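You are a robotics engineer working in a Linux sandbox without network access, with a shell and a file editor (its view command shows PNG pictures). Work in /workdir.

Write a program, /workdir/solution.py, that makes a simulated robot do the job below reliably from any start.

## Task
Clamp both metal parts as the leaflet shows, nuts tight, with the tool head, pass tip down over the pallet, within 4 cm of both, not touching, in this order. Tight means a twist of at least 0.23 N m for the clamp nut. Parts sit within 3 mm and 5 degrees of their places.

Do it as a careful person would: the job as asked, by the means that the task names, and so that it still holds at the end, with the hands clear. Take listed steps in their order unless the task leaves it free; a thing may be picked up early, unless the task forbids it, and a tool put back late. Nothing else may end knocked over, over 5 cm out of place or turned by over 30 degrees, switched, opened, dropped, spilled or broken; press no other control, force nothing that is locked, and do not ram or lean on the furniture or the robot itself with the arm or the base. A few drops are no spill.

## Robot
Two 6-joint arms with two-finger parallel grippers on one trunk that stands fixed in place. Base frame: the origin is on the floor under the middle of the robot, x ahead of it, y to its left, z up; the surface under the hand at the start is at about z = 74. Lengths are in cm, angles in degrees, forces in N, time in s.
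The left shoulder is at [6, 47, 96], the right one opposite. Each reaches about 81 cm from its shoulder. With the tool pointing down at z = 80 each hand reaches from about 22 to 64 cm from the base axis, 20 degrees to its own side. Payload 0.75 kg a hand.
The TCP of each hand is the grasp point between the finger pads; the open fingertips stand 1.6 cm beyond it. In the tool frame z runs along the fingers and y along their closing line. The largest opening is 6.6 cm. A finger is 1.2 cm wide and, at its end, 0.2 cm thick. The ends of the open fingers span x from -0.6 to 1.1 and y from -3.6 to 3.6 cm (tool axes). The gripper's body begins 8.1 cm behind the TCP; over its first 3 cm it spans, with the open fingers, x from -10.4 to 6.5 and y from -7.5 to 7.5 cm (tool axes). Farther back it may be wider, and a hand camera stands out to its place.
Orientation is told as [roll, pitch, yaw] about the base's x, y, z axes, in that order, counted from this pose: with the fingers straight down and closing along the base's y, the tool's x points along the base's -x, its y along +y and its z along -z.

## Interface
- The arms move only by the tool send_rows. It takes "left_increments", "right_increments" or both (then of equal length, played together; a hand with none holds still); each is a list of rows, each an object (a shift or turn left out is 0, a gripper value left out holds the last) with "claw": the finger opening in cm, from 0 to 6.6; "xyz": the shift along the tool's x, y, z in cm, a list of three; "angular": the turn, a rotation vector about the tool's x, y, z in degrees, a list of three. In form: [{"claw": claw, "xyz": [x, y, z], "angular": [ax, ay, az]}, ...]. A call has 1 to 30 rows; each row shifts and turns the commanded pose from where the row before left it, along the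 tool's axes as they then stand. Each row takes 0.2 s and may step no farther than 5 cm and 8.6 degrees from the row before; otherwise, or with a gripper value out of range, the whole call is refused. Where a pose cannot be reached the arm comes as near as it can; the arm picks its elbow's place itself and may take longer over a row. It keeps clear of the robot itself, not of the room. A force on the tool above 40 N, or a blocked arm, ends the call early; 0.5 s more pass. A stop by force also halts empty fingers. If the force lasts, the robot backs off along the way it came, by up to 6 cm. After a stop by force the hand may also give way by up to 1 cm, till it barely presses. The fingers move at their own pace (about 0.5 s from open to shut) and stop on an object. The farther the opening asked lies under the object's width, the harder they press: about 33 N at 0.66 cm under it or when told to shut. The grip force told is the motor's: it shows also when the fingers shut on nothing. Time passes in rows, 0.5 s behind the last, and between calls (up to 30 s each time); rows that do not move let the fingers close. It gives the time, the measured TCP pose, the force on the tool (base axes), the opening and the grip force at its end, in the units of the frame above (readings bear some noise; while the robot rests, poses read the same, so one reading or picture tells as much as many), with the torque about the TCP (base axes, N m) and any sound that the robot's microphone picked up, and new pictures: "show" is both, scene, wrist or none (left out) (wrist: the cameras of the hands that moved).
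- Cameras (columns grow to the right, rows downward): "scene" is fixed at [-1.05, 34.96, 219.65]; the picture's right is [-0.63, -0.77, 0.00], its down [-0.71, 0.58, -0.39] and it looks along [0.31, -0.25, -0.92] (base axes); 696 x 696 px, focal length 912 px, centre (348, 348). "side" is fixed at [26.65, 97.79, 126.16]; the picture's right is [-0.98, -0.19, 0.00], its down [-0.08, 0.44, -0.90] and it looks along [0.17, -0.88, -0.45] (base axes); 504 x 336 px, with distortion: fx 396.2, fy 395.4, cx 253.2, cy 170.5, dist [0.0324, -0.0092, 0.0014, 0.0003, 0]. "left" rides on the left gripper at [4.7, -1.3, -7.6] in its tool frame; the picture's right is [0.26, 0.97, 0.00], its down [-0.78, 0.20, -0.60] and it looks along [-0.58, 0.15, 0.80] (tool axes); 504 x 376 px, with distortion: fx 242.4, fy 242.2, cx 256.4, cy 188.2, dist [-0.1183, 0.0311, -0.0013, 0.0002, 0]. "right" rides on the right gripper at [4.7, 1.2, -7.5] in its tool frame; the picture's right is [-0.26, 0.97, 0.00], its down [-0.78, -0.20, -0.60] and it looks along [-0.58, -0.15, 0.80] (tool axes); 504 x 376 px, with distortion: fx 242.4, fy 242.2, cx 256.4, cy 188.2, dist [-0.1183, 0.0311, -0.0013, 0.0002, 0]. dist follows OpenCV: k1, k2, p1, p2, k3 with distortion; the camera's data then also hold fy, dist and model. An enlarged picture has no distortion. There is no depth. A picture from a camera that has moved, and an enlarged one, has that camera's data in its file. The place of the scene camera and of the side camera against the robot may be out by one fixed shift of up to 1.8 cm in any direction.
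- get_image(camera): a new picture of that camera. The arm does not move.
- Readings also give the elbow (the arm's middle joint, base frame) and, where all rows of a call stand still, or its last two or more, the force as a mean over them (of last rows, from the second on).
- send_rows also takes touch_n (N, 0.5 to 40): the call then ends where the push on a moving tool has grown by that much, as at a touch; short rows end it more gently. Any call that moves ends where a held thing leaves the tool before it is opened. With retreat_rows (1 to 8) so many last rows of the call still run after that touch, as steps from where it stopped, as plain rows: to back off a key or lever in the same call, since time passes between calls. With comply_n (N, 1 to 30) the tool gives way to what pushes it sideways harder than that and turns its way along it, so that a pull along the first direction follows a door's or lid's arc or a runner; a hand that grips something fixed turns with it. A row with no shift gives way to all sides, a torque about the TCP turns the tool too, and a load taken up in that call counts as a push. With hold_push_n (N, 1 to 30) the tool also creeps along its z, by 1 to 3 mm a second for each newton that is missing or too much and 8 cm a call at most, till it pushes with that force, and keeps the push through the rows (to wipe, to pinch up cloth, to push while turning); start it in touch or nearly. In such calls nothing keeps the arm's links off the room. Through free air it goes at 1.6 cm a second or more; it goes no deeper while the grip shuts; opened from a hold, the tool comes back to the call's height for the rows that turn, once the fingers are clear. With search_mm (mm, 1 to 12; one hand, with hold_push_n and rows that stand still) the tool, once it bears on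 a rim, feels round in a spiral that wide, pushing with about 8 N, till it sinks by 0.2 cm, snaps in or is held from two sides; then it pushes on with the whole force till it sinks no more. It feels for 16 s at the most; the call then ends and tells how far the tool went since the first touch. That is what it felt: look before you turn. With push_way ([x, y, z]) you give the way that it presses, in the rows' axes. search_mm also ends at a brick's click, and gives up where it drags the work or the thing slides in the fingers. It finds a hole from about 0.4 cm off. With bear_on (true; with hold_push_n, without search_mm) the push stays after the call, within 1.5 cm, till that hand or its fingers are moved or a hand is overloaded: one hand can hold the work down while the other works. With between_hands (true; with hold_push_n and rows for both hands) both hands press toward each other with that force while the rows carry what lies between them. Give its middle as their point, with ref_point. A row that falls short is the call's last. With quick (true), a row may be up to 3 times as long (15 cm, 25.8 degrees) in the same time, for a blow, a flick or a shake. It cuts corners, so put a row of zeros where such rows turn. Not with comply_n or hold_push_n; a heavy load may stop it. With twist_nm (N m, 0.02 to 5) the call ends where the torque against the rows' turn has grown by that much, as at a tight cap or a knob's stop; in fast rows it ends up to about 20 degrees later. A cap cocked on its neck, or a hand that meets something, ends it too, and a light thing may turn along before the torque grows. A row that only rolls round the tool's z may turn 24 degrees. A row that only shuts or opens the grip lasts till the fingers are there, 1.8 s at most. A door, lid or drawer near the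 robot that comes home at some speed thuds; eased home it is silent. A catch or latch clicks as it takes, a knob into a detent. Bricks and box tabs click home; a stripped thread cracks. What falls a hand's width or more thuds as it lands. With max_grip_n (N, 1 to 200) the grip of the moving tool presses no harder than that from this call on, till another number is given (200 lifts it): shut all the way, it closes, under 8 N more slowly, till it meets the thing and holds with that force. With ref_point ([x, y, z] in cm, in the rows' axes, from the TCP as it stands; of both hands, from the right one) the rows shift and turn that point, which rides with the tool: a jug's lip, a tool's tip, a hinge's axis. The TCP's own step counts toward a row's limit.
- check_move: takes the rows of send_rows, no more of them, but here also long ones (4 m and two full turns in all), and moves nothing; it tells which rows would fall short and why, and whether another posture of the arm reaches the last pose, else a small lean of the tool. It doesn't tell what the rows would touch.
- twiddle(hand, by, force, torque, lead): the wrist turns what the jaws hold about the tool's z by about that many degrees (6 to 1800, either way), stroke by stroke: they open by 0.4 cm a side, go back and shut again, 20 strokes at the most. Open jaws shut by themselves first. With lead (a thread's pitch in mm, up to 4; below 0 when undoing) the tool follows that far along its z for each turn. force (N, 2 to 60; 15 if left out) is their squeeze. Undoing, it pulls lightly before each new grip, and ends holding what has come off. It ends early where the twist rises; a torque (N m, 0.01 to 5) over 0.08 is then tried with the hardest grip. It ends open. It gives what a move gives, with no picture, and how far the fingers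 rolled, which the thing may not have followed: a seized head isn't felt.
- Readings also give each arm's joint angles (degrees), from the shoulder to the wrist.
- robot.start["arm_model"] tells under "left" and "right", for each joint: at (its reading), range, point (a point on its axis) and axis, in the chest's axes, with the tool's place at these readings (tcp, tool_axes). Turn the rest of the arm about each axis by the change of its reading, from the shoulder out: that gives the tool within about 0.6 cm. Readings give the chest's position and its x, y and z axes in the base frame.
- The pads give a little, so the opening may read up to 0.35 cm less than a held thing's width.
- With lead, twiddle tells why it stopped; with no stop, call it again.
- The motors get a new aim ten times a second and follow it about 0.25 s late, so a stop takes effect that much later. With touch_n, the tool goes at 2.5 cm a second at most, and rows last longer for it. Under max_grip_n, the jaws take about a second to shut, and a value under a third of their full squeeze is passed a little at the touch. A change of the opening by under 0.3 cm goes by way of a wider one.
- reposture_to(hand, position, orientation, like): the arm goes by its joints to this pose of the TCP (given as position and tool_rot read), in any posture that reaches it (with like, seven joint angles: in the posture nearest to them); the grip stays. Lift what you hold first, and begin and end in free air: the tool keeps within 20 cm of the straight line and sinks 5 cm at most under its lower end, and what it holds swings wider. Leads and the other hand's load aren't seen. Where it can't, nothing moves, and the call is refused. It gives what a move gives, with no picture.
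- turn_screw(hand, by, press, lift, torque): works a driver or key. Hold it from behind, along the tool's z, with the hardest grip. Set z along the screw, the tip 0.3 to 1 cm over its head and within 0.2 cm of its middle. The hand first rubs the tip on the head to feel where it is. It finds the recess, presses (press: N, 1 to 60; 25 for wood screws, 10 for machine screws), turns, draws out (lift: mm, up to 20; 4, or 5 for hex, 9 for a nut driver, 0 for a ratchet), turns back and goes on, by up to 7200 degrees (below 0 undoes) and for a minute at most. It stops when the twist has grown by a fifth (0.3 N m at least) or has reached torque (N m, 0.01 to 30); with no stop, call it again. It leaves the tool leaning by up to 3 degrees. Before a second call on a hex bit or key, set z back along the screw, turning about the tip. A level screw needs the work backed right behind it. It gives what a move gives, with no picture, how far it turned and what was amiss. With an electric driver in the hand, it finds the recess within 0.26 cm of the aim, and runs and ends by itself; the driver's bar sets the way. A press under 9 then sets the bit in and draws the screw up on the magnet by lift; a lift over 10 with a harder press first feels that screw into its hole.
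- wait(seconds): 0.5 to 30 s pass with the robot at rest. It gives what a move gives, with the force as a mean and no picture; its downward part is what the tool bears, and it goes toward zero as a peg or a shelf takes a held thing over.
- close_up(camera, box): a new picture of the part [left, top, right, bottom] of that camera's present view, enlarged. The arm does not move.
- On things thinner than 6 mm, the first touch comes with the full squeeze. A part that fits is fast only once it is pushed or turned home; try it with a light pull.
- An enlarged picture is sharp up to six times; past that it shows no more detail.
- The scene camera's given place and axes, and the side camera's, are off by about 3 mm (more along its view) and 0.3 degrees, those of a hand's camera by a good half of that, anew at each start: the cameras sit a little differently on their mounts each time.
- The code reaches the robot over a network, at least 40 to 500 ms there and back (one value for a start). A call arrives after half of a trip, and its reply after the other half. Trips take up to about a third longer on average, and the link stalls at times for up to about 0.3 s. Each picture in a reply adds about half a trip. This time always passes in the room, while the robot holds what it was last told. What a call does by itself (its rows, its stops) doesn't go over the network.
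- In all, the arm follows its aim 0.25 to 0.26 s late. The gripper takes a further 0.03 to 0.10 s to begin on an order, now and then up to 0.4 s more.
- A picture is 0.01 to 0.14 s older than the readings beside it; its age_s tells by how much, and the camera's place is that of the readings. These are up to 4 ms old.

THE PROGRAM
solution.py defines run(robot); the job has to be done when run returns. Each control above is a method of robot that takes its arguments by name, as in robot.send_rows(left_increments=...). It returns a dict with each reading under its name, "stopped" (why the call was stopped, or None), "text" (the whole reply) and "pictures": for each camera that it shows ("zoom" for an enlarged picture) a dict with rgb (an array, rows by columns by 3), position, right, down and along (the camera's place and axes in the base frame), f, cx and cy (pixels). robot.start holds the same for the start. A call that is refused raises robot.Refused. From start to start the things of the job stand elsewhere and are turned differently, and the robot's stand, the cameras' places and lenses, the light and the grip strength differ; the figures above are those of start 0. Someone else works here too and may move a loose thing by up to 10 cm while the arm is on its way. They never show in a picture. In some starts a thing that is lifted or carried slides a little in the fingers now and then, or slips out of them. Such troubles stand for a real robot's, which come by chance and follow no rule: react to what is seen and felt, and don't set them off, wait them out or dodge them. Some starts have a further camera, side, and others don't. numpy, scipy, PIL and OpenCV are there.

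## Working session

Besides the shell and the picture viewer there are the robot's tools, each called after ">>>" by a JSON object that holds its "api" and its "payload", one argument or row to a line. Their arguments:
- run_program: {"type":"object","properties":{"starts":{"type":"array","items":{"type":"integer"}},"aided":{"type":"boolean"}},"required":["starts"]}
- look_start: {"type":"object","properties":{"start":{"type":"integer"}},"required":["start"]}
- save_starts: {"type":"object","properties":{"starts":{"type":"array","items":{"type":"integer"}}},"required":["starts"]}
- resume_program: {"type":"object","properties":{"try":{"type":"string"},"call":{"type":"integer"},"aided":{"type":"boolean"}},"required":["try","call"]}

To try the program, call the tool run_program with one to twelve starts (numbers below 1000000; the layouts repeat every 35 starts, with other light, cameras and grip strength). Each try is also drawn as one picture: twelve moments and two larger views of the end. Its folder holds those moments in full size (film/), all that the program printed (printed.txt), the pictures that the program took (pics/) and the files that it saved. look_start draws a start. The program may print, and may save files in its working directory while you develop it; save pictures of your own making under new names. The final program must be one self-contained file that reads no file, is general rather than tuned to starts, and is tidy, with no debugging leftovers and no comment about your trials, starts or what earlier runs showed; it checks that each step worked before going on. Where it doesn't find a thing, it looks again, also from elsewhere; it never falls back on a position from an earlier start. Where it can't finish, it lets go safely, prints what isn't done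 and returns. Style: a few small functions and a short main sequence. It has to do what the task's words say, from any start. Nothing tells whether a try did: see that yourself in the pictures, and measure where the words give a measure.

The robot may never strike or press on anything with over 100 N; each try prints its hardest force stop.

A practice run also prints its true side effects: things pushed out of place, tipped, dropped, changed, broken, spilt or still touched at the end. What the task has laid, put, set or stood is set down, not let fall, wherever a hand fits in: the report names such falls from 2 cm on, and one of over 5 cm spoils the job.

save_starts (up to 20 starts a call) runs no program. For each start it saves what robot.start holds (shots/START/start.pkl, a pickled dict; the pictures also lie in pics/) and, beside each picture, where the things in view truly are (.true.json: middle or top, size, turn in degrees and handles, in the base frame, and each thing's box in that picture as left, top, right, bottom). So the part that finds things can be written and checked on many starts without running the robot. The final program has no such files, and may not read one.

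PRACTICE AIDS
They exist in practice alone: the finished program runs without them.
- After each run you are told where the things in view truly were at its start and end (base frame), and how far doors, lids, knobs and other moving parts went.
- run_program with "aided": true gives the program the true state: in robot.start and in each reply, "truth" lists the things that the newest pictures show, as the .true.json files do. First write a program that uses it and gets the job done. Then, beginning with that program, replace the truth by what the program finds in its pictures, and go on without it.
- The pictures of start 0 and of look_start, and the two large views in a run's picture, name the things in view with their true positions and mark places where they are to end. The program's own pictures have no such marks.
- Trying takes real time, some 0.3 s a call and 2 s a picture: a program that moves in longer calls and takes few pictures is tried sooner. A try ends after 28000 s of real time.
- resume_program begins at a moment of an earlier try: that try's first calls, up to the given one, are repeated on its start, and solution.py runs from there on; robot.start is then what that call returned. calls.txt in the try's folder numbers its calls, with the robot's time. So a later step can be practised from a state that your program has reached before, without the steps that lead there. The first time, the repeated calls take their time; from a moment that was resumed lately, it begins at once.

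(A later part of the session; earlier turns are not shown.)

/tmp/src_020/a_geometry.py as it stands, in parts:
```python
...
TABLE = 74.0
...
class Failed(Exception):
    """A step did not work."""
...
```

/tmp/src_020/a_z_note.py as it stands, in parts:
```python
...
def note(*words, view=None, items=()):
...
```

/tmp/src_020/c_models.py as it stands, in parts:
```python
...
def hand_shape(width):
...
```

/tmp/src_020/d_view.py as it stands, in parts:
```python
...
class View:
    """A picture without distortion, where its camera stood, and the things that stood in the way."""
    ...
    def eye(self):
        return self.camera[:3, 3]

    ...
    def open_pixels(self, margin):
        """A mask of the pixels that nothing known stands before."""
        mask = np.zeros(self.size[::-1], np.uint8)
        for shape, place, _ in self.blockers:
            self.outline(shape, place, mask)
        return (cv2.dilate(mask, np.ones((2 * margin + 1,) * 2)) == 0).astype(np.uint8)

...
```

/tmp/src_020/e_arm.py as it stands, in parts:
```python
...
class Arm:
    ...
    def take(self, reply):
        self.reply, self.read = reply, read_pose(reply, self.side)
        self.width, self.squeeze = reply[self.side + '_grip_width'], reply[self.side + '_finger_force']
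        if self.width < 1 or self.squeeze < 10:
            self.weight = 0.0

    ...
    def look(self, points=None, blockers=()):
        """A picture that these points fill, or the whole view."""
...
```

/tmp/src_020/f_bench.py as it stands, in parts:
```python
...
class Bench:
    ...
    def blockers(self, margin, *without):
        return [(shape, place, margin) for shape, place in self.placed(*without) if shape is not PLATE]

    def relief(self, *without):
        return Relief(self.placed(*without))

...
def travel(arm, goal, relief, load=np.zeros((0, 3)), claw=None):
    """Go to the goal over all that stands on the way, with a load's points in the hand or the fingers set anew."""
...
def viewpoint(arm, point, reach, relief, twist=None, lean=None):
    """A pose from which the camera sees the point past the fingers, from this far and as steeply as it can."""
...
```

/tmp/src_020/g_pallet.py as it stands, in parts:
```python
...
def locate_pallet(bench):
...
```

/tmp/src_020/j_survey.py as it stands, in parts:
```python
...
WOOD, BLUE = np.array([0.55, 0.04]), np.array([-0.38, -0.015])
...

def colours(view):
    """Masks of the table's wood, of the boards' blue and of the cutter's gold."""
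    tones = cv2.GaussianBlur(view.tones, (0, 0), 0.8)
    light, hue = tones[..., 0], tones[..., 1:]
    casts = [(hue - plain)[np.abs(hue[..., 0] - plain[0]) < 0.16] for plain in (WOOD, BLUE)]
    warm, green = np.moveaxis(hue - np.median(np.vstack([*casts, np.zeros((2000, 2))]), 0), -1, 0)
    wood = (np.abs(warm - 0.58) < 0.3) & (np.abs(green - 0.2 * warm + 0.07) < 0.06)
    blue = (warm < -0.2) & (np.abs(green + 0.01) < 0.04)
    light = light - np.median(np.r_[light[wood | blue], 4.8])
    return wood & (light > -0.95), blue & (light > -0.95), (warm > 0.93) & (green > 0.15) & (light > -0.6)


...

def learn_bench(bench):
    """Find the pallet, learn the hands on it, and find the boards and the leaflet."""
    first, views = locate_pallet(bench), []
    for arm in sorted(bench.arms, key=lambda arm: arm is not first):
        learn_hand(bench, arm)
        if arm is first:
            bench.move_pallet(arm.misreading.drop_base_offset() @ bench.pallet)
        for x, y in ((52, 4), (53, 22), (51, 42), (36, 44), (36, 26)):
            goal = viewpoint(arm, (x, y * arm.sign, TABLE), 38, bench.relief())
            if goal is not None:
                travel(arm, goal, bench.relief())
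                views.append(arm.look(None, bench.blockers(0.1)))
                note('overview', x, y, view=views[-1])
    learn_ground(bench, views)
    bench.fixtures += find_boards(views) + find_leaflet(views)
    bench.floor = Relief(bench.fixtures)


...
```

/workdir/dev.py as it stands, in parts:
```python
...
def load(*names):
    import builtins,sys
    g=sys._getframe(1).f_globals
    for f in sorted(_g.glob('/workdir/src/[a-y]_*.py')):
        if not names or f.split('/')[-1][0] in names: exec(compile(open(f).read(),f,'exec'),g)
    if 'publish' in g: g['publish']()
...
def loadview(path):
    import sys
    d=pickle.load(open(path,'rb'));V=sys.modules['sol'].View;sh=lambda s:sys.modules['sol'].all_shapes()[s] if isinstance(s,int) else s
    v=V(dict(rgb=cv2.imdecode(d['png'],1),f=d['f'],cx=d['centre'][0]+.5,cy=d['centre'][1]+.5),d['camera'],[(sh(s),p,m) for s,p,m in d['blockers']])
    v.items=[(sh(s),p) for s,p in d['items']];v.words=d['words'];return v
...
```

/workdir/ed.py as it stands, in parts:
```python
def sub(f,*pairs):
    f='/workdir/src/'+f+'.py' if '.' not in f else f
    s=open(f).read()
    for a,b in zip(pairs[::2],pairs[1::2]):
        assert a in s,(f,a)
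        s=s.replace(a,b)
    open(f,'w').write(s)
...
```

```bash
cd /workdir; sed -n 1,110p src/d_view.py; cat dev.py; grep -n "def look" -A32 src/e_arm.py
```

```text
# ---------------------------------------------------------------- pictures and fitting

class View:
    """A picture without distortion, where its camera stood, and the things that stood in the way."""

    def __init__(self, picture, camera, blockers=()):
        self.camera, self.blockers = camera, list(blockers)
        self.f, self.centre = picture['f'], np.array([picture['cx'], picture['cy']]) - 0.5
        self.rgb = picture['rgb']
        self.size = np.array(self.rgb.shape[1::-1])
        light = np.log(self.rgb.astype(np.float32) + 14)
        red, green, blue = cv2.split(light)
        self.tones = cv2.GaussianBlur(cv2.merge([(red + green + blue) / 3, red - blue, green - (red + blue) / 2]),
                                      (0, 0), 0.7)

    @property
    def eye(self):
        return self.camera[:3, 3]

    def within(self, frame):
        """The same view, with all its poses told in this frame."""
        view, back = copy.copy(self), inverse(frame)
        view.camera = back @ self.camera
        view.blockers = [(shape, back @ place, margin) for shape, place, margin in self.blockers]
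        return view

    def unblocked(self):
        view = copy.copy(self)
        view.blockers = []
        return view

    def scaled(self, factor):
        view = copy.copy(self)
        view.f, view.centre = self.f * factor, (self.centre + 0.5) * factor - 0.5
        view.size = np.ceil(self.size * factor).astype(int)
        return view

    def centred(self, point, size):
        """The same camera with a square picture of about this size round a point."""
        view = copy.copy(self)
        view.size = np.full(2, int(size) // 2 * 2 + 1)
        view.centre = self.centre - self.project(point) + view.size // 2
        return view

    def project(self, points):
        local = apply(inverse(self.camera), points)
        return self.centre + self.f * local[..., :2] / np.maximum(local[..., 2:], 1e-3)

    def on_level(self, pixels, z):
        """Where the rays through these pixels come down to the height z."""
        flat = (np.asarray(pixels, float) - self.centre) / self.f
        rays = np.concatenate([flat, np.ones_like(flat[..., :1])], -1) @ self.camera[:3, :3].T
        return self.eye + rays * (z - self.eye[2]) / np.minimum(rays[..., 2:], -1e-3)

    def sample(self, image, pixels):
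        grid = np.ascontiguousarray(pixels, np.float32).reshape(len(pixels), -1, 2)
        values = cv2.remap(image, grid, None, cv2.INTER_LINEAR, borderMode=cv2.BORDER_REPLICATE)
        return values.reshape(pixels.shape[:-1] + image.shape[2:])

    def sees(self, points):
        pixels = self.project(points)
        seen = ((pixels > 2) & (pixels < self.size - 3)).all(1)
        for shape, place, margin in self.blockers:
            back = inverse(place)
            seen[seen] = ~shape.hides(apply(back, points[seen]), apply(back, self.eye), margin)
        return seen

    def outline(self, shape, place, mask=None):
        """A mask of the pixels that the shape covers: 2 on the tops of its solids, 1 on their sides."""
        mask = np.zeros(self.size[::-1], np.uint8) if mask is None else mask
        for points in sorted((apply(place, corners) for corners in shape.corners), key=lambda solid: solid[:, 2].max()):
            if ((points - self.eye) @ axis(self.camera, 2)).min() > 0.3:
                upper = points[points[:, 2] > points[:, 2].min() + 0.3 * np.ptp(points[:, 2])]
                for value, part in ((1, points), (2, upper)):
                    pixels = np.clip(self.project(part), -4000, 4000)
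                    cv2.fillConvexPoly(mask, cv2.convexHull(np.round(pixels).astype(np.int32)), value)
        return mask

    def open_pixels(self, margin):
        """A mask of the pixels that nothing known stands before."""
        mask = np.zeros(self.size[::-1], np.uint8)
        for shape, place, _ in self.blockers:
            self.outline(shape, place, mask)
        return (cv2.dilate(mask, np.ones((2 * margin + 1,) * 2)) == 0).astype(np.uint8)

    def chart(self, image, grid):
        """The image's values at a grid of points, and which of them it shows."""
        pixels = self.project(grid)
        inside = ((pixels > 1) & (pixels < self.size - 2)).all(-1)
        return self.sample(image, pixels), inside & (self.sample(self.open_pixels(6), pixels) > 0)

    def edges(self, shape, place):
        """The shape's edge points that show here: in the shape's frame, as pixels, and their normals."""
        points, tangents = shape.edges(apply(inverse(place), self.eye))
        seen = self.sees(apply(place, points))
        points, tangents = points[seen], tangents[seen]
        pixels = self.project(apply(place, points))
        along = unit(self.project(apply(place, points + 0.01 * tangents)) - pixels)
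        return points, pixels, along[:, ::-1] * (1, -1)

    def steps(self, pixels, normals, reach):
        """How clearly an edge lies across each normal, at whole pixels from -reach to reach along it."""
        offsets = np.arange(-reach - 1, reach + 2)[None, :, None]
        line = pixels[:, None] + offsets * normals[:, None]
        side = (normals[:, ::-1] * (1.2, -1.2))[:, None]
        left, middle, right = (self.sample(self.tones, line + k * side) for k in (-1, 0, 1))
        mean = (left + middle + right) / 3
        across = np.linalg.norm(mean[:, 2:] - mean[:, :-2], axis=2) / 2
import pickle,cv2,numpy as np
from mont import mont
from scipy.spatial.transform import Rotation as Rot
def proj(p,X):
    d=np.asarray(X)-p['position'];z=d@p['along']
    return np.stack([p['cx']-.5+p['f']*(d@p['right'])/z,p['cy']-.5+p['f']*(d@p['down'])/z],-1)
def rectify(p,o,ex,ey,xr,yr,res):
    xs=np.arange(xr[0],xr[1],res);ys=np.arange(yr[1],yr[0],-res)
    X=np.asarray(o)+xs[None,:,None]*ex+ys[:,None,None]*ey
    uv=proj(p,X).astype(np.float32)
    return cv2.remap(p['rgb'][:,:,::-1],uv[...,0],uv[...,1],cv2.INTER_LINEAR)
def grid(im,xr,yr,res,step=1):
    im=im.copy()
    for x in np.arange(np.ceil(xr[0]),xr[1],step):
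        u=int(round((x-xr[0])/res));cv2.line(im,(u,0),(u,10),(0,0,255),1);cv2.putText(im,f'{x:g}',(u-6,22),0,.35,(0,0,255),1)
    for y in np.arange(np.ceil(yr[0]),yr[1],step):
        v=int(round((yr[1]-y)/res));cv2.line(im,(0,v),(10,v),(0,0,255),1);cv2.putText(im,f'{y:g}',(12,v+4),0,.35,(0,0,255),1)
    return im
import glob as _g
def load(*names):
    import builtins,sys
    g=sys._getframe(1).f_globals
    for f in sorted(_g.glob('/workdir/src/[a-y]_*.py')):
        if not names or f.split('/')[-1][0] in names: exec(compile(open(f).read(),f,'exec'),g)
    if 'publish' in g: g['publish']()
def draw(v,items,k=1,col=(0,255,0),im=None,r=8):
    if im is None: im=cv2.resize(v.rgb[:,:,::-1],None,fx=k,fy=k,interpolation=cv2.INTER_CUBIC)
    for sh,pl in items:
        for p in v.edges(sh,pl)[1]: cv2.circle(im,tuple(int(round(c)) for c in ((p+.5)*k-.5)*16),r,col,-1,cv2.LINE_AA,4)
    return im

def loadview(path):
    import sys
    d=pickle.load(open(path,'rb'));V=sys.modules['sol'].View;sh=lambda s:sys.modules['sol'].all_shapes()[s] if isinstance(s,int) else s
    v=V(dict(rgb=cv2.imdecode(d['png'],1),f=d['f'],cx=d['centre'][0]+.5,cy=d['centre'][1]+.5),d['camera'],[(sh(s),p,m) for s,p,m in d['blockers']])
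    v.items=[(sh(s),p) for s,p in d['items']];v.words=d['words'];return v
def calls(run):
    out=[];f=open(run+'/calls.pkl','rb')
    while 1:
        try: out.append(pickle.load(f))
        except EOFError: return out
def truth_of(s):
    import json
    th={}
    for cam in ('scene','side','left','right'):
        try: t=json.load(open(f'/workdir/shots/{s%35}/pics/000_{cam}.true.json'))['things']
        except Exception as e: continue
        for o in t: th[(o['name'],tuple(o['centre']))]=o
    return list(th.values())
289:    def look(self, points=None, blockers=()):
290-        """A picture that these points fill, or the whole view."""
291-        size = np.array(self.lens['rgb'].shape[1::-1], float)
292-        low, high = np.zeros(2), size
293-        if points is not None:
294-            local = apply(inverse(self.tool @ self.mount), points)
295-            flat = local[:, :2] / np.maximum(local[:, 2:], 1)
296-            flat *= 1 + self.lens['dist'][0] * np.minimum(dot(flat, flat), 1)[:, None]
297-            pixels = np.clip(flat * self.lens['f'] + (self.lens['cx'], self.lens['cy']), 0, size)
298-            half = size / 2 * np.clip(np.max(np.ptp(pixels, axis=0) / size), 0.2, 1)
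299-            low = np.clip((pixels.min(0) + pixels.max(0)) / 2 - half, 0, size - 2 * half)
300-            high = low + 2 * half
301-        picture = self.robot.close_up(camera=self.side, box=[int(c) for c in (*low, *high)])['pictures']['zoom']
302-        self.read = camera_of(picture) @ inverse(self.told_mount)
303-        return View(picture, self.tool @ self.mount, [(hand_shape(self.width), self.tool, 0.1), *blockers])
```

```bash
cd /workdir; cat > /tmp/x.py <<'E'
import pickle,cv2,numpy as np,glob,re,sys
def tones(rgb):
    l=np.log(rgb.astype(np.float32)+14);r,g,b=cv2.split(l)
    return cv2.GaussianBlur(cv2.merge([(r+g+b)/3,r-b,g-(r+b)/2]),(0,0),1.06)
def mode(h,lo,hi):
    m=(h[:,1]>lo)&(h[:,1]<hi)&(h[:,0]>4.0)
    if m.sum()<3000: return np.full(3,np.nan)
    H,x,y=np.histogram2d(h[m,1],h[m,2],bins=(np.arange(lo,hi,.01),np.arange(-.3,.4,.005)))
    H=cv2.GaussianBlur(H,(0,0),2.5);i,j=np.unravel_index(H.argmax(),H.shape)
    n=m&(abs(h[:,1]-x[i])<.1)&(abs(h[:,2]-y[j])<.04)
    return np.median(h[n],0)
np.set_printoptions(precision=2,suppress=True,linewidth=200)
for run in sorted(glob.glob('runs/020_*')+glob.glob('runs/018_*')):
    L=open(run+'/log.txt').read().split('\n')
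    ov=[int(l.split('#')[1]) for l in L if ' overview ' in l]
    out=[]
    for grp in (ov[:5],ov[-5:]):
        hs=[]
        for n in grp:
            d=pickle.load(open(f'{run}/dbg/{n:03d}.pkl','rb'));hs.append(tones(cv2.imdecode(d['png'],1))[::2,::2].reshape(-1,3))
        h=np.vstack(hs)
        out+=[mode(h,.3,1.3),mode(h,-1,-.22)]
    print(run[5:],*out)
E
python3 - < /tmp/x.py
```

```text
Traceback (most recent call last):
  File "<stdin>", line 20, in <module>
ModuleNotFoundError: No module named 'sol'
```

```bash
cd /workdir; sed -i '1s/.*/import pickle,cv2,numpy as np,glob,re,sys\nfrom dev import *\nload()/' /tmp/x.py; python3 - < /tmp/x.py
```

```text
018_start32 [4.94 0.56 0.04] [ 4.8  -0.38 -0.02] [4.88 0.53 0.04] [ 4.75 -0.39 -0.02]
018_start33 [4.85 0.52 0.06] [ 4.71 -0.43  0.  ] [4.75 0.55 0.04] [ 4.66 -0.37 -0.02]
018_start34 [4.88 0.57 0.04] [ 4.73 -0.37 -0.02] [4.92 0.53 0.04] [ 4.75 -0.4  -0.02]
018_start39 [4.87 0.58 0.03] [ 4.75 -0.37 -0.03] [4.92 0.57 0.05] [ 4.77 -0.37 -0.02]
018_start41 [4.86 0.53 0.02] [ 4.77 -0.41 -0.04] [4.78 0.52 0.03] [ 4.66 -0.42 -0.03]
018_start55 [4.77 0.6  0.03] [ 4.63 -0.34 -0.03] [4.86 0.6  0.07] [ 4.73 -0.33  0.01]
018_start57 [4.85 0.53 0.05] [ 4.76 -0.42 -0.01] [4.81 0.53 0.05] [ 4.71 -0.4  -0.01]
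018_start59 [4.74 0.53 0.03] [ 4.69 -0.41 -0.02] [4.78 0.54 0.03] [ 4.62 -0.4  -0.03]
018_start61 [4.93 0.5  0.04] [ 4.73 -0.43 -0.02] [4.88 0.45 0.05] [ 4.68 -0.47 -0.  ]
018_start62 [4.77 0.47 0.02] [ 4.64 -0.47 -0.03] [4.83 0.56 0.02] [ 4.67 -0.37 -0.04]
018_start63 [4.91 0.54 0.05] [ 4.79 -0.42 -0.02] [4.84 0.52 0.05] [ 4.75 -0.43 -0.01]
018_start64 [4.88 0.6  0.04] [ 4.71 -0.33 -0.02] [4.93 0.55 0.04] [ 4.81 -0.38 -0.03]
020_start35 [4.82 0.58 0.04] [ 4.65 -0.36 -0.02] [4.93 0.53 0.01] [ 4.83 -0.41 -0.05]
020_start36 [4.75 0.54 0.04] [ 4.7  -0.42 -0.02] [5.02 0.59 0.06] [ 4.88 -0.34 -0.  ]
020_start37 [4.8  0.59 0.03] [ 4.65 -0.34 -0.03] [4.91 0.58 0.03] [ 4.84 -0.35 -0.03]
020_start38 [4.87 0.55 0.03] [ 4.83 -0.4  -0.04] [4.79 0.48 0.04] [ 4.66 -0.48 -0.02]
020_start42 [4.81 0.62 0.04] [ 4.75 -0.33 -0.02] [4.86 0.61 0.04] [ 4.75 -0.35 -0.03]
020_start43 [4.91 0.56 0.04] [ 4.78 -0.39 -0.02] [4.79 0.55 0.05] [ 4.69 -0.39 -0.01]
020_start46 [4.82 0.48 0.03] [ 4.69 -0.47 -0.03] [4.86 0.58 0.02] [ 4.76 -0.36 -0.04]
020_start48 [4.84 0.54 0.04] [ 4.75 -0.4  -0.02] [4.81 0.32 0.06] [ 4.73 -0.24  0.01]
020_start51 [4.87 0.52 0.03] [ 4.74 -0.42 -0.03] [4.92 0.6  0.02] [ 4.78 -0.32 -0.04]
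020_start69 [4.83 0.62 0.03] [ 4.81 -0.33 -0.03] [4.69 0.6  0.03] [ 4.57 -0.33 -0.03]
020_start94 [4.83 0.6  0.04] [ 4.74 -0.34 -0.02] [4.65 0.61 0.03] [ 4.52 -0.33 -0.03]
020_start96 [4.87 0.59 0.03] [ 4.73 -0.36 -0.03] [4.78 0.57 0.04] [ 4.59 -0.35 -0.02]
```

```bash
cd /workdir; grep -n "class Arm" -A32 src/e_arm.py; grep -n "View(" src/*.py mock.py; sed -n 1,14p src/a_geometry.py
```

```text
124:class Arm:
125-    """One arm with its gripper and camera. aim and read are poses as the robot tells them, tool is the true one, and
126-    weight is that of the thing in the hand."""
127-
128-    def __init__(self, robot, side):
129-        self.robot, self.side = robot, side
130-        self.sign = 1 if side == 'left' else -1
131-        self.shoulder = np.array([6.0, 47.0 * self.sign, 96.0])
132-        self.misreading, self.mount = Misreading(self.shoulder), MOUNTS[side]
133-        self.lens = robot.start['pictures'][side]
134-        self.weight = 0.0
135-        self.take(robot.start)
136-        self.aim, self.slack = self.read, np.zeros(6)
137-        self.told_mount = inverse(self.read) @ camera_of(self.lens)
138-
139-    def take(self, reply):
140-        self.reply, self.read = reply, read_pose(reply, self.side)
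141-        self.width, self.squeeze = reply[self.side + '_grip_width'], reply[self.side + '_finger_force']
142-        if self.width < 1 or self.squeeze < 10:
143-            self.weight = 0.0
144-
145-    @property
146-    def tool(self):
147-        return self.misreading.true(self.read)
148-
149-    def joints(self, read):
150-        return posture(self.shoulder, read)[0]
151-
152-    def lag(self, joints, slack):
153-        """How far the joints trail their aims; slack runs from -1 to 1 with the way they last moved."""
154-        load = length((spot(tool_at(self.shoulder, joints)) - self.shoulder)[..., :2])[..., None] / 20 - 1.55
155-        bias = np.array([0, 0, 0.1, 0, -0.1, 0]) + load * np.array([0, -0.55, 0, 0, 0, 0])
156-        band = np.array([0.17, 0.8, 0.35, 0.08, 0.15, 0.08]) + load * np.array([0, 0.3, 0, 0, 0, 0])
src/e_arm.py:303:        return View(picture, self.tool @ self.mount, [(hand_shape(self.width), self.tool, 0.1), *blockers])
mock.py:111:        pic=dict(rgb=np.zeros((376,504,3),np.uint8),f=f,cx=cx,cy=cy,**s.cam(camera));v=View(pic,s.tool(camera)@h['mount'])
"""Set up a machining pallet as its leaflet shows, then pass the tool head over it.

The hand cameras do all the measuring: drawn models of the pallet and the parts are fitted to the edges in
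their pictures. Lengths are in cm, angles in degrees, and a pose is a 4 x 4 matrix or a stack of them.
"""
import copy
import functools
import itertools
from dataclasses import dataclass, replace

import cv2
import numpy as np
from scipy.optimize import lsq_linear
from scipy.spatial import ConvexHull
```

>>> {"api": "save_starts", "payload": {
  "starts": [500,501,502,503,504,505,506,507,508,509,510,511,512,513,514,515,516,517,518,519]
}}

```text
shots/500: start.pkl, pics/000_scene.true.json, pics/000_right.true.json, pics/000_left.true.json, pics/000_side.true.json
shots/501: start.pkl, pics/000_scene.true.json, pics/000_right.true.json, pics/000_left.true.json, pics/000_side.true.json
shots/502: start.pkl, pics/000_scene.true.json, pics/000_right.true.json, pics/000_left.true.json, pics/000_side.true.json
shots/503: start.pkl, pics/000_scene.true.json, pics/000_right.true.json, pics/000_left.true.json, pics/000_side.true.json
shots/504: start.pkl, pics/000_scene.true.json, pics/000_right.true.json, pics/000_left.true.json, pics/000_side.true.json
shots/505: start.pkl, pics/000_scene.true.json, pics/000_right.true.json, pics/000_left.true.json, pics/000_side.true.json
shots/506: start.pkl, pics/000_scene.true.json, pics/000_right.true.json, pics/000_left.true.json, pics/000_side.true.json
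shots/507: start.pkl, pics/000_scene.true.json, pics/000_right.true.json, pics/000_left.true.json, pics/000_side.true.json
shots/508: start.pkl, pics/000_scene.true.json, pics/000_right.true.json, pics/000_left.true.json, pics/000_side.true.json
shots/509: start.pkl, pics/000_scene.true.json, pics/000_right.true.json, pics/000_left.true.json, pics/000_side.true.json
shots/510: start.pkl, pics/000_scene.true.json, pics/000_right.true.json, pics/000_left.true.json, pics/000_side.true.json
shots/511: start.pkl, pics/000_scene.true.json, pics/000_right.true.json, pics/000_left.true.json, pics/000_side.true.json
shots/512: start.pkl, pics/000_scene.true.json, pics/000_right.true.json, pics/000_left.true.json, pics/000_side.true.json
shots/513: start.pkl, pics/000_scene.true.json, pics/000_right.true.json, pics/000_left.true.json, pics/000_side.true.json
shots/514: start.pkl, pics/000_scene.true.json, pics/000_right.true.json, pics/000_left.true.json, pics/000_side.true.json
shots/515: start.pkl, pics/000_scene.true.json, pics/000_right.true.json, pics/000_left.true.json, pics/000_side.true.json
shots/516: start.pkl, pics/000_scene.true.json, pics/000_right.true.json, pics/000_left.true.json, pics/000_side.true.json
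shots/517: start.pkl, pics/000_scene.true.json, pics/000_right.true.json, pics/000_left.true.json, pics/000_side.true.json
shots/518: start.pkl, pics/000_scene.true.json, pics/000_right.true.json, pics/000_left.true.json, pics/000_side.true.json
shots/519: start.pkl, pics/000_scene.true.json, pics/000_right.true.json, pics/000_left.true.json, pics/000_side.true.json
```

```bash
cd /workdir; python3 - <<'E'
from ed import *
sub('src/e_arm.py',"""        self.weight = 0.0
        self.take(robot.start)""","""        self.weight, self.cast = 0.0, np.zeros(3)
        self.take(robot.start)""",
"""        return View(picture, self.tool @ self.mount, [(hand_shape(self.width), self.tool, 0.1), *blockers])""",
"""        view = View(picture, self.tool @ self.mount, [(hand_shape(self.width), self.tool, 0.1), *blockers])
        view.tones -= self.cast
        return view""")
sub('src/j_survey.py','''def colours(view):''','''def colour_cast(views):
    """The shift of a camera's tones under which its pictures show the most of both the wood and the blue."""
    hues = np.vstack([view.tones[::2, ::2, 1:][view.open_pixels(6)[::2, ::2] > 0] for view in views])
    warm, green = np.arange(-0.45, 0.46, 0.01), np.arange(-0.2, 0.205, 0.005)
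    wood, blue = (cv2.GaussianBlur(np.histogram2d(*(hues - plain).T, (warm - 0.005, green - 0.0025))[0], (0, 0), 3)
                  for plain in (WOOD, BLUE))
    row, column = np.unravel_index((wood * blue).argmax(), wood.shape)
    return np.array([0, warm[row], green[column]])


def colours(view):''',
'''    first, views = locate_pallet(bench), []
''','''    first, views = locate_pallet(bench), []
''',
'''        for x, y in ((52, 4), (53, 22), (51, 42), (36, 44), (36, 26)):
            goal = viewpoint(arm, (x, y * arm.sign, TABLE), 38, bench.relief())
            if goal is not None:
                travel(arm, goal, bench.relief())
                views.append(arm.look(None, bench.blockers(0.1)))
                note('overview', x, y, view=views[-1])
    learn_ground''','''        views += overview(bench, arm)
    learn_ground''',
'''def learn_bench(bench):''','''def overview(bench, arm):
    """Wide views of the table on an arm's side, from which the camera's colour cast is learnt too."""
    views = []
    for x, y in ((52, 4), (53, 22), (51, 42), (36, 44), (36, 26)):
        goal = viewpoint(arm, (x, y * arm.sign, TABLE), 38, bench.relief())
        if goal is not None:
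            travel(arm, goal, bench.relief())
            views.append(arm.look(None, bench.blockers(0.1)))
            note('overview', x, y, view=views[-1])
    if not views:
        raise Failed(f'the {arm.side} hand gets no view of the table')
    arm.cast = colour_cast(views)
    note('CAST', arm.cast)
    for view in views:
        view.tones -= arm.cast
    return views


def learn_bench(bench):''')
E
cat > /tmp/x.py <<'E'
import pickle,cv2,numpy as np,glob,re,sys,time
from dev import *
load()
np.set_printoptions(precision=2,suppress=True,linewidth=200)
for run in sorted(glob.glob('runs/020_*')):
    L=open(run+'/log.txt').read().split('\n')
    ov=[int(l.split('#')[1]) for l in L if ' overview ' in l]
    print(run[5:],len(ov),*[colour_cast([loadview(f'{run}/dbg/{n:03d}.pkl') for n in grp]) for grp in (ov[:5],ov[-5:])])
for s in [*range(500,520),*range(32)]:
    st=pickle.load(open(f'shots/{s}/start.pkl','rb'));o=[]
    for c in ('left','right'):
        v=View(st['pictures'][c],np.eye(4));k=colour_cast([v]);v.tones-=k;w,b,g=colours(v)
        t=np.log(v.rgb.astype(np.float32)+14).mean(-1);n=(t-cv2.blur(t,(3,3)))[cv2.erode(w.astype(np.uint8),np.ones((7,7)))>0]
        o+=[k[1:],np.array([np.median(v.tones[...,0][w]),w.mean(),b.mean(),100*n.std()])]
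    print(s,*o)
E
python3 - < /tmp/x.py
```

```text
020_start35 10 [ 0.    0.02 -0.  ] [ 0.   -0.03 -0.03]
020_start36 10 [ 0.   -0.03  0.  ] [0.   0.04 0.02]
020_start37 10 [ 0.    0.04 -0.01] [ 0.    0.03 -0.01]
020_start38 10 [ 0.   -0.02 -0.01] [ 0.   -0.09 -0.  ]
020_start42 10 [ 0.    0.06 -0.  ] [ 0.    0.04 -0.01]
020_start43 10 [ 0.    0.   -0.01] [ 0.   -0.01  0.01]
020_start46 10 [ 0.   -0.08 -0.01] [ 0.    0.02 -0.02]
020_start48 10 [ 0.   -0.01 -0.  ] [ 0.   -0.28  0.02]
020_start51 10 [ 0.   -0.04 -0.01] [ 0.    0.05 -0.02]
020_start69 10 [ 0.    0.06 -0.01] [ 0.    0.04 -0.01]
020_start94 10 [ 0.    0.04 -0.  ] [ 0.    0.05 -0.01]
020_start96 10 [ 0.    0.03 -0.01] [0.   0.02 0.  ]
500 [-0.01 -0.01] [4.88 0.28 0.08 1.07] [-0.06  0.01] [4.71 0.27 0.1  1.16]
501 [0.07 0.02] [4.7  0.27 0.1  0.77] [0.09 0.01] [4.91 0.29 0.07 0.99]
502 [-0.03  0.01] [4.84 0.29 0.08 0.85] [0.02 0.01] [4.69 0.29 0.11 1.25]
503 [-0.09  0.02] [4.76 0.34 0.05 1.67] [-0.05 -0.01] [4.89 0.34 0.06 1.22]
504 [ 0.17 -0.01] [4.81 0.26 0.13 2.26] [-0.06  0.01] [4.81 0.32 0.11 1.21]
505 [-0.01  0.01] [4.66 0.31 0.07 0.91] [-0.07  0.02] [4.82 0.31 0.06 0.66]
506 [-0.01 -0.  ] [4.76 0.34 0.07 0.97] [ 0.   -0.01] [4.81 0.34 0.09 0.99]
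507 [-0.12  0.01] [4.76 0.33 0.09 0.83] [-0.09  0.03] [4.58 0.31 0.09 1.4 ]
508 [-0.02 -0.  ] [4.87 0.31 0.06 1.14] [-0.11 -0.  ] [4.76 0.33 0.07 0.83]
509 [ 0.01 -0.03] [4.94 0.35 0.07 0.87] [ 0.03 -0.02] [4.87 0.31 0.16 0.96]
510 [-0.01  0.  ] [4.79 0.28 0.08 1.55] [-0.01  0.01] [4.83 0.32 0.09 0.96]
511 [ 0.04 -0.01] [4.77 0.29 0.09 0.94] [-0.04  0.  ] [4.54 0.34 0.08 0.81]
512 [-0.07 -0.01] [4.98 0.28 0.08 1.48] [-0.06 -0.  ] [4.91 0.32 0.09 0.89]
513 [-0.03 -0.01] [4.85 0.3  0.09 0.91] [-0.04 -0.01] [4.8  0.28 0.17 0.89]
514 [-0.02  0.  ] [4.81 0.34 0.07 0.71] [ 0.03 -0.  ] [4.81 0.3  0.11 0.71]
515 [-0.01  0.  ] [4.52 0.27 0.09 1.53] [-0.05 -0.01] [4.76 0.29 0.1  1.02]
516 [ 0. -0.] [4.92 0.38 0.09 0.6 ] [-0.02 -0.01] [4.79 0.36 0.07 1.36]
517 [ 0.01 -0.01] [4.78 0.28 0.08 0.99] [ 0.09 -0.02] [4.87 0.29 0.09 0.99]
518 [0.08 0.01] [4.97 0.29 0.09 1.09] [0.07 0.03] [4.79 0.31 0.15 1.29]
519 [-0.01  0.02] [4.85 0.37 0.08 0.94] [ 0.02 -0.  ] [4.93 0.37 0.09 0.95]
0 [-0.06  0.01] [4.62 0.3  0.08 1.53] [0.06 0.  ] [4.66 0.27 0.14 0.88]
1 [0.03 0.01] [4.85 0.26 0.08 0.97] [0.03 0.01] [4.72 0.24 0.08 0.97]
2 [0.   0.01] [4.7  0.21 0.11 1.45] [-0.07  0.01] [4.78 0.25 0.15 0.86]
3 [-0.06 -0.  ] [4.84 0.3  0.06 1.4 ] [ 0.   -0.01] [4.76 0.26 0.13 1.06]
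4 [0.07 0.02] [4.76 0.25 0.11 1.58] [0.03 0.02] [4.78 0.31 0.08 1.14]
5 [-0.03  0.01] [4.87 0.19 0.09 0.93] [0.02 0.02] [4.87 0.31 0.14 1.37]
6 [0.08 0.02] [4.61 0.35 0.09 1.62] [0.02 0.02] [4.83 0.23 0.13 1.45]
7 [ 0.02 -0.01] [4.78 0.31 0.07 1.62] [ 0.   -0.01] [4.73 0.25 0.15 0.91]
8 [ 0.01 -0.01] [4.98 0.29 0.07 1.54] [-0.02 -0.01] [4.92 0.33 0.08 1.4 ]
9 [-0.05  0.02] [4.95 0.29 0.07 1.16] [-0.03 -0.  ] [4.94 0.26 0.07 1.24]
10 [-0.06 -0.  ] [4.71 0.27 0.07 0.95] [-0.01 -0.  ] [4.75 0.26 0.09 1.  ]
11 [0.07 0.01] [4.77 0.24 0.09 1.03] [0.02 0.  ] [4.76 0.29 0.08 0.69]
12 [-0.02  0.01] [4.89 0.29 0.09 0.68] [0.02 0.01] [4.98 0.29 0.09 0.61]
13 [-0.02 -0.  ] [4.79 0.32 0.08 1.  ] [0. 0.] [4.77 0.3  0.06 1.29]
14 [ 0.   -0.01] [4.77 0.28 0.08 1.69] [ 0.   -0.03] [4.93 0.26 0.01 0.84]
15 [0.04 0.01] [4.8  0.31 0.07 0.86] [-0.08 -0.  ] [4.77 0.3  0.12 1.63]
16 [-0.03 -0.  ] [4.73 0.31 0.06 1.05] [ 0.02 -0.  ] [4.86 0.32 0.07 0.87]
17 [-0.05 -0.01] [4.87 0.34 0.06 0.67] [-0.01 -0.02] [4.73 0.36 0.1  0.88]
18 [-0.06  0.  ] [4.84 0.3  0.09 0.77] [-0.03 -0.  ] [4.79 0.33 0.09 0.69]
19 [-0.08  0.01] [5.03 0.37 0.08 0.83] [ 0.03 -0.  ] [4.77 0.33 0.08 1.36]
20 [-0.05  0.01] [4.88 0.28 0.08 0.61] [-0.03  0.01] [4.72 0.3  0.08 1.01]
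21 [-0.03  0.02] [4.88 0.27 0.09 0.83] [-0.04  0.01] [4.81 0.35 0.08 0.9 ]
22 [0.06 0.01] [4.84 0.26 0.09 1.61] [0.06 0.01] [4.79 0.32 0.06 0.78]
23 [ 0.01 -0.  ] [4.72 0.28 0.08 0.93] [-0.02  0.  ] [4.86 0.31 0.09 1.49]
24 [-0.09  0.01] [4.93 0.36 0.09 0.9 ] [-0.07  0.01] [4.75 0.31 0.09 1.34]
25 [ 0.01 -0.01] [4.78 0.28 0.1  1.22] [ 0.03 -0.02] [4.83 0.27 0.1  1.07]
26 [0.02 0.03] [4.76 0.3  0.05 1.4 ] [-0.01  0.01] [4.93 0.28 0.05 1.69]
27 [-0.04 -0.03] [4.4  0.28 0.08 1.4 ] [-0.05 -0.04] [4.89 0.3  0.1  0.77]
28 [-0.06  0.01] [4.77 0.27 0.08 0.65] [-0.02  0.  ] [4.84 0.29 0.18 1.68]
29 [0.13 0.  ] [4.91 0.33 0.08 1.48] [0.12 0.01] [4.81 0.33 0.15 1.08]
30 [ 0.1  -0.02] [4.84 0.26 0.08 0.8 ] [0.03 0.01] [4.89 0.27 0.09 0.89]
31 [ 0.01 -0.01] [4.84 0.29 0.08 0.76] [-0.01  0.  ] [4.7  0.27 0.11 1.26]
```

```bash
cd /workdir; awk -F'[][ ]' '$2>=905 && $2<=1200' runs/020_start96/log.txt | cut -c1-190 | head -150
```

```text
[905 1534s] stroke 0.46 2.70 [ 53.92 -13.16  82.54] 33.10 [7.4, 4.4, 0.4] None
[906 1536s] stroke 0.32 2.70 [ 53.92 -13.15  82.54] 33.20 [9.4, 4.8, 1.6] None
[906 1536s] TWIST 0.37
[910 1541s] pallet right 0.94 116 [ 0.17 -0.02  0.00] [-0.01  0.11  0.49] #303
[911 1541s] NUT 0.56 [-0.03 -0.03  0.11] #304
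[911 1541s] SAVED
[911 1541s] PLAN clamp nut [ 49.96 -46.30  75.28] 0.66 3.92 right 37.41 None
[914 1553s] thing clamp nut 0.75 103 [-0.10  0.16 -0.35] [ 0.02  3.21 -0.08] #305
[916 1556s] thing clamp nut 0.58 102 [0.02 0.09 0.18] [ 0.89  0.55 -0.81] #306
[921 1563s] settled [-0.10 -0.02 -0.38] [-1.02  0.04  0.19] 
[922 1565s] gripped 2.62 2.80 32.70
[924 1567s] held clamp nut 0.59 0.59 97 [ 0.08 -0.09 -0.18] [0.31 1.07 0.21]  #307
[931 1607s] held clamp nut 0.57 0.57 95 [ 0.01 -0.00 -0.02] [0.17 0.30 0.11]  #308
[932 1607s] pallet right 0.85 250 [ 0.15 -0.04 -0.18] [0.19 0.06 0.49] #309
[934 1612s] held clamp nut 0.58 0.58 95 [ 0.00 -0.00  0.00] [0.06 0.13 0.04]  #310
[935 1612s] pallet right 0.93 149 [-0.03 -0.00 -0.04] [-0.03  0.06  0.03] #311
[935 1612s] lined [ 0.29 -0.08  2.64] [-0.05 -0.31 -0.17]
[937 1615s] held clamp nut 0.57 0.57 95 [-0.00 -0.00 -0.00] [ 0.05 -0.09  0.03]  #312
[938 1615s] pallet right 0.92 148 [ 0.00 -0.02  0.00] [0.00 0.01 0.01] #313
[938 1615s] lined [0.29 0.13 2.31] [ 0.37 -0.45  0.05]
[938 1615s]   low [0.29 0.13 2.31] -0.02
[939 1617s]   low [-0.26  0.06  1.76] -0.10
[940 1618s]   low [-0.07  0.02  1.14] -0.42
[941 1620s]   low [ 0.03 -0.05  1.01] -0.34
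[942 1621s]   low [0.09 0.03 1.05] -0.11
[943 1622s]   low [0.07 0.05 0.98] 0.02
[944 1623s]   low [0.05 0.06 0.97] 0.20
[945 1625s]   low [0.04 0.09 0.95] 0.38
[946 1626s]   low [-0.04  0.07  0.94] 0.56
[947 1627s]   low [-0.06  0.10  0.92] 0.74
[948 1628s]   low [0.02 0.22 0.83] 0.83
[949 1630s]   low [-0.23 -0.02  0.62] 0.79
[950 1631s]   low [-0.25 -0.01  0.62] 1.22
[951 1632s]   low [-0.25 -0.01  0.62] 1.22
[952 1633s]   low [-0.15  0.10  0.20] 0.82
[953 1633s] held clamp nut 0.72 0.30 74 [ 0.24  0.00 -0.43] [-0.28 10.50 -0.13] LOOSE #314
[953 1633s] LOWERED clamp nut [0.20 0.21 0.69] [ 4.45 -9.10 -0.57] [-13.6, -12.7, 5.2]
[957 1638s] pallet right 0.89 230 [ 0.04 -0.00 -0.03] [ 0.07 -0.03  0.05] #315
[958 1638s] thing clamp nut 0.62 75 [-0.02 -0.02  0.25] [-0.01  0.27  0.03] #316
[958 1638s] thing clamp nut 0.62 75 [-0.02 -0.03 -0.37] [-0.14  0.25 -0.01] #317
[958 1638s] thing clamp nut 0.62 75 [-0.02 -0.03 -0.99] [-0.27  0.26  0.00] #318
[958 1638s] SEATED clamp nut 0.62 [-0.03  0.01  0.26] [0.28 0.25 0.00]
[958 1638s] turning left 21.00 [-42.21  53.75  50.29  -3.98  53.52   0.81] [52.80  2.92 82.75]
[963 1662s] pallet left 0.97 158 [ 0.28  0.09 -0.01] [0.02 0.12 0.47] #319
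[965 1665s] pallet left 0.97 98 [0.06 0.03 0.01] [-0.05  0.08 -0.02] #320
[972 1676s] settled [ 0.13 -0.06 -0.58] [ 0.18 -0.12  0.20] 
[972 1676s] TROUBLE the hand does not get at a clamp nut
[976 1681s] pallet left 0.97 111 [0.02 0.03 0.04] [0.05 0.11 0.12] #321
[977 1681s] NUT 0.50 [-0.00 -0.03  0.71] #322
[977 1681s] turning left 21.00 [-41.94  54.24  49.25  -3.98  54.17   0.62] [52.80  2.92 82.75]
[979 1684s] pallet left 0.97 157 [-0.00 -0.01 -0.02] [ 0.01  0.02 -0.01] #323
[981 1686s] pallet left 0.97 84 [-0.01 -0.04 -0.01] [-0.03  0.05 -0.01] #324
[988 1696s] settled [ 0.04 -0.03 -0.30] [-0.29  0.73 -0.45] 
[992 1705s] stroke 0.04 2.73 [52.98  2.71 82.75] 28.90 [15.2, -14.4, 0.6] None
[995 1713s] stroke 0.10 2.57 [52.98  3.06 82.50] 32.90 [11.9, -9.9, 1.9] None
[998 1722s] STOP left stopped in row 8 (left hand): the torque grew by the amount asked; the commanded pose is now the measured one [53.40  2.97 82.55]
[998 1722s] stroke -0.17 2.48 [52.97  2.97 82.08] 33.20 [-1.7, -0.3, -0.6] the torque grew by the amount asked; the
[1005 1732s] settled [-0.10 -0.12 -0.77] [-0.45  0.31 -0.48] 
[1005 1732s] TROUBLE the hand does not get at a clamp nut
[1009 1737s] pallet left 0.96 126 [0.01 0.03 0.03] [0.01 0.05 0.05] #325
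[1010 1737s] NUT 0.55 [-0.03 -0.02  0.68] #326
[1010 1737s] turning left 21.00 [-41.94  54.29  49.14  -4.00  54.25   0.63] [52.80  2.92 82.75]
[1012 1740s] pallet left 0.97 158 [-0.00 -0.02 -0.02] [-0.03  0.01 -0.01] #327
[1014 1742s] pallet left 0.97 90 [0.01 0.04 0.00] [ 0.06 -0.00  0.06] #328
[1021 1752s] settled [ 0.17  0.13 -0.38] [ 0.93 -0.55  0.33] 
[1025 1760s] STOP left stopped in row 7 (left hand): the torque grew by the amount asked; the commanded pose is now the measured one [53.46  2.79 82.52]
[1025 1760s] stroke -0.02 2.46 [53.03  2.77 82.05] 33.00 [0.4, -0.9, -0.7] the torque grew by the amount asked; the
[1030 1768s] settled [-0.03  0.05 -0.05] [ 0.48  0.07 -0.36] 
[1034 1775s] stroke 0.12 2.75 [52.82  2.85 82.76] 32.90 [9.7, -8.8, 0.0] None
[1035 1777s] stroke 0.02 2.73 [52.80  2.85 82.71] 33.10 [5.9, -5.2, -1.1] None
[1036 1778s] stroke 0.04 2.70 [52.79  2.86 82.69] 33.20 [6.8, -7.3, -1.0] None
[1037 1780s] stroke 0.07 2.70 [52.78  2.87 82.71] 33.30 [-6.2, 4.9, 0.2] None
[1038 1782s] stroke 0.10 2.70 [52.80  2.88 82.69] 33.20 [22.4, -19.7, -0.1] None
[1039 1784s] stroke 0.19 2.70 [52.75  2.90 82.76] 32.70 [-18.2, 16.9, -4.3] None
[1040 1786s] stroke 0.16 2.70 [52.79  2.89 82.77] 33.00 [4.4, -3.8, -1.2] None
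[1041 1788s] stroke 0.24 2.70 [52.80  2.89 82.79] 33.30 [9.4, -7.9, 0.5] None
[1042 1789s] stroke 0.21 2.73 [52.83  2.89 82.76] 32.50 [20.8, -17.1, 2.7] None
[1043 1791s] stroke 0.21 2.73 [52.82  2.92 82.78] 33.10 [6.2, -4.7, 0.0] None
[1046 1800s] stroke 0.16 2.81 [52.89  2.82 83.06] 33.30 [5.5, -3.3, 0.7] None
[1049 1809s] stroke 0.24 2.75 [52.87  2.76 83.18] 33.10 [5.7, -5.6, 1.4] None
[1052 1818s] stroke 0.23 2.75 [52.88  2.85 82.96] 32.90 [-5.1, 3.9, -1.0] None
[1055 1826s] STOP left stopped in row 6 (left hand): the torque grew by the amount asked; the commanded pose is now the measured one [53.31  2.90 83.55]
[1055 1826s] stroke -0.02 2.67 [52.84  2.86 83.07] 33.20 [10.2, -8.6, 0.8] the torque grew by the amount asked; the
[1058 1831s] stroke 0.04 2.78 [52.80  2.88 83.05] 33.50 [0.3, -0.6, 1.3] None
[1059 1833s] stroke 0.09 2.78 [52.81  2.87 83.03] 32.90 [8.6, -6.4, 3.1] None
[1060 1835s] stroke 0.05 2.75 [52.81  2.88 83.00] 33.00 [6.7, -5.6, 1.9] None
[1061 1836s] stroke 0.10 2.73 [52.79  2.88 83.00] 33.00 [-8.5, 7.2, -1.0] None
[1062 1838s] stroke 0.14 2.70 [52.77  2.90 82.98] 33.20 [-10.9, 9.6, 0.1] None
[1063 1840s] stroke 0.13 2.70 [52.78  2.89 83.00] 32.80 [-0.1, 0.3, -0.3] None
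[1064 1842s] stroke 0.13 2.67 [52.79  2.88 83.01] 33.30 [-8.6, 7.8, 0.5] None
[1065 1844s] stroke 0.21 2.70 [52.79  2.87 83.05] 33.80 [-18.6, 16.5, 0.7] None
[1066 1846s] stroke 0.32 2.70 [52.81  2.86 83.07] 33.50 [-14.0, 13.8, 0.2] None
[1067 1847s] stroke 0.31 2.70 [52.82  2.85 83.09] 33.50 [-13.6, 13.5, 0.3] None
[1070 1856s] stroke 0.14 2.75 [52.86  2.89 82.91] 32.80 [-0.5, 1.7, -0.8] None
[1073 1864s] stroke 0.22 2.75 [52.87  2.89 82.93] 33.20 [-11.0, 8.7, -0.4] None
[1076 1872s] stroke 0.15 2.75 [52.88  2.98 82.74] 32.90 [-2.1, 2.2, 0.0] None
[1079 1881s] stroke 0.24 2.81 [52.87  2.91 82.91] 33.00 [3.4, -2.6, 0.9] None
[1082 1890s] stroke 0.27 2.70 [52.88  3.05 82.53] 32.90 [1.0, 1.2, -0.2] None
[1085 1896s] stroke 0.14 2.78 [52.78  2.89 82.74] 33.00 [8.5, -7.3, 1.0] None
[1086 1898s] stroke -0.01 2.73 [52.75  2.91 82.74] 32.80 [-4.2, 5.0, 0.4] None
[1087 1900s] stroke 0.10 2.67 [52.72  2.91 82.73] 33.30 [-3.5, 4.2, 0.0] None
[1088 1901s] stroke -0.01 2.67 [52.71  2.92 82.71] 33.10 [14.7, -13.2, 2.4] None
[1089 1903s] stroke 0.17 2.62 [52.70  2.94 82.71] 32.70 [-4.2, 4.5, 0.1] None
[1090 1905s] stroke 0.12 2.62 [52.68  2.95 82.68] 32.80 [-9.5, 8.6, 0.2] None
[1091 1907s] stroke 0.27 2.65 [52.70  2.96 82.69] 33.10 [-0.2, 0.0, 0.4] None
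[1092 1909s] stroke 0.22 2.65 [52.73  2.96 82.71] 32.60 [8.6, -7.7, 2.1] None
[1093 1910s] stroke 0.30 2.65 [52.73  2.97 82.70] 33.20 [0.4, 1.1, -0.4] None
[1094 1912s] stroke 0.20 2.67 [52.75  2.99 82.67] 33.00 [-10.6, 9.7, 0.3] None
[1094 1912s] TWIST 0.28
[1098 1917s] pallet left 0.95 90 [ 0.04 -0.01 -0.02] [-0.03  0.11  0.05] #329
[1099 1917s] NUT 0.53 [-0.02 -0.00  0.36] #330
[1099 1917s] turning left 21.00 [-41.97  54.31  49.16  -3.94  54.22   0.57] [52.80  2.92 82.75]
[1101 1920s] pallet left 0.97 164 [0.02 0.01 0.01] [-0.03  0.02 -0.05] #331
[1103 1922s] pallet left 0.97 85 [-0.01 -0.03 -0.01] [-0.03  0.08  0.01] #332
[1108 1932s] settled [ 0.03 -0.01 -0.15] [-0.52  0.63 -0.30] 
[1112 1942s] stroke 0.16 2.67 [52.91  3.07 82.40] 33.00 [-4.6, 4.3, -1.3] None
[1115 1950s] STOP left stopped in row 8 (left hand): the torque grew by the amount asked; the commanded pose is now the measured one [53.24  3.25 82.20]
[1115 1950s] stroke -0.09 2.46 [52.79  3.24 81.74] 33.00 [3.0, -2.6, -0.2] the torque grew by the amount asked; the
[1120 1958s] settled [0.02 0.01 0.10] [0.29 0.10 0.03] 
[1124 1964s] stroke 0.15 2.81 [53.18  2.85 83.12] 32.90 [4.7, -4.6, 0.8] None
[1125 1966s] stroke 0.10 2.78 [53.14  2.82 83.16] 32.50 [-7.5, 6.4, -0.2] None
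[1126 1968s] stroke 0.01 2.75 [53.13  2.78 83.14] 32.90 [11.3, -11.5, -0.6] None
[1127 1970s] stroke -0.03 2.73 [53.11  2.76 83.15] 33.40 [11.8, -11.7, -0.9] None
[1128 1972s] stroke 0.09 2.70 [53.06  2.72 83.15] 32.50 [-13.5, 10.9, -0.6] None
[1129 1973s] stroke 0.15 2.70 [53.05  2.68 83.16] 33.70 [19.4, -18.5, 2.1] None
[1130 1975s] stroke 0.11 2.70 [53.02  2.67 83.16] 32.90 [12.0, -13.4, -0.1] None
[1131 1977s] stroke 0.25 2.70 [53.01  2.65 83.15] 32.80 [10.9, -11.6, 0.3] None
[1132 1979s] stroke 0.24 2.73 [53.01  2.64 83.18] 33.00 [-4.3, 1.6, -0.5] None
[1133 1981s] stroke 0.29 2.75 [52.98  2.62 83.17] 33.60 [-1.7, 0.7, 0.6] None
[1139 1989s] settled [-0.02 -0.02 -0.26] [0.21 0.30 0.14] 
[1143 1999s] stroke 0.23 2.70 [52.90  3.04 82.33] 32.90 [-7.8, 5.7, -0.2] None
[1146 2008s] stroke 0.19 2.70 [52.87  3.00 82.37] 29.70 [-1.3, 0.1, -0.5] None
[1149 2017s] stroke 0.11 2.73 [52.89  2.95 82.52] 29.80 [2.6, -4.0, 0.3] None
[1152 2027s] stroke 0.15 2.70 [52.86  3.06 82.38] 33.20 [2.6, -4.4, -0.7] None
[1155 2036s] stroke 0.22 2.70 [52.85  3.13 82.27] 33.20 [-13.1, 11.7, -1.7] None
[1160 2043s] settled [-0.04  0.00 -0.08] [ 0.09  0.03 -0.16] 
[1164 2053s] stroke 0.23 2.75 [52.84  2.73 82.84] 33.20 [1.6, -3.2, -0.1] None
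[1167 2061s] stroke 0.16 2.75 [52.83  2.71 82.86] 33.00 [-3.0, 1.7, -0.3] None
[1170 2069s] stroke 0.18 2.75 [52.80  2.71 82.81] 32.90 [-13.2, 11.4, 0.6] None
[1173 2078s] stroke 0.23 2.75 [52.84  2.81 82.69] 32.40 [0.9, -0.7, 0.1] None
[1176 2085s] STOP left stopped in row 5 (left hand): the torque grew by the amount asked; the commanded pose is now the measured one [53.33  2.93 83.13]
[1176 2085s] stroke -0.34 2.70 [52.81  2.89 82.67] 32.70 [11.2, -10.3, 1.7] the torque grew by the amount asked; the
[1179 2090s] stroke 0.28 2.81 [52.84  2.94 82.64] 33.40 [-2.8, 2.3, 0.2] None
[1180 2092s] stroke 0.23 2.78 [52.81  2.94 82.64] 32.40 [-14.8, 12.4, 0.3] None
[1181 2094s] stroke 0.11 2.73 [52.85  2.92 82.63] 33.00 [19.0, -16.2, 4.0] None
[1182 2096s] stroke 0.21 2.70 [52.77  2.93 82.63] 32.60 [-21.0, 17.5, 0.3] None
[1183 2098s] stroke 0.27 2.67 [52.78  2.93 82.64] 32.90 [-1.8, 0.3, -0.1] None
[1184 2100s] stroke 0.42 2.67 [52.77  2.92 82.65] 32.90 [-21.9, 18.6, -0.8] None
[1185 2102s] stroke 0.40 2.67 [52.80  2.90 82.64] 33.30 [-9.4, 8.0, 0.1] None
[1185 2102s] TWIST 0.36
```

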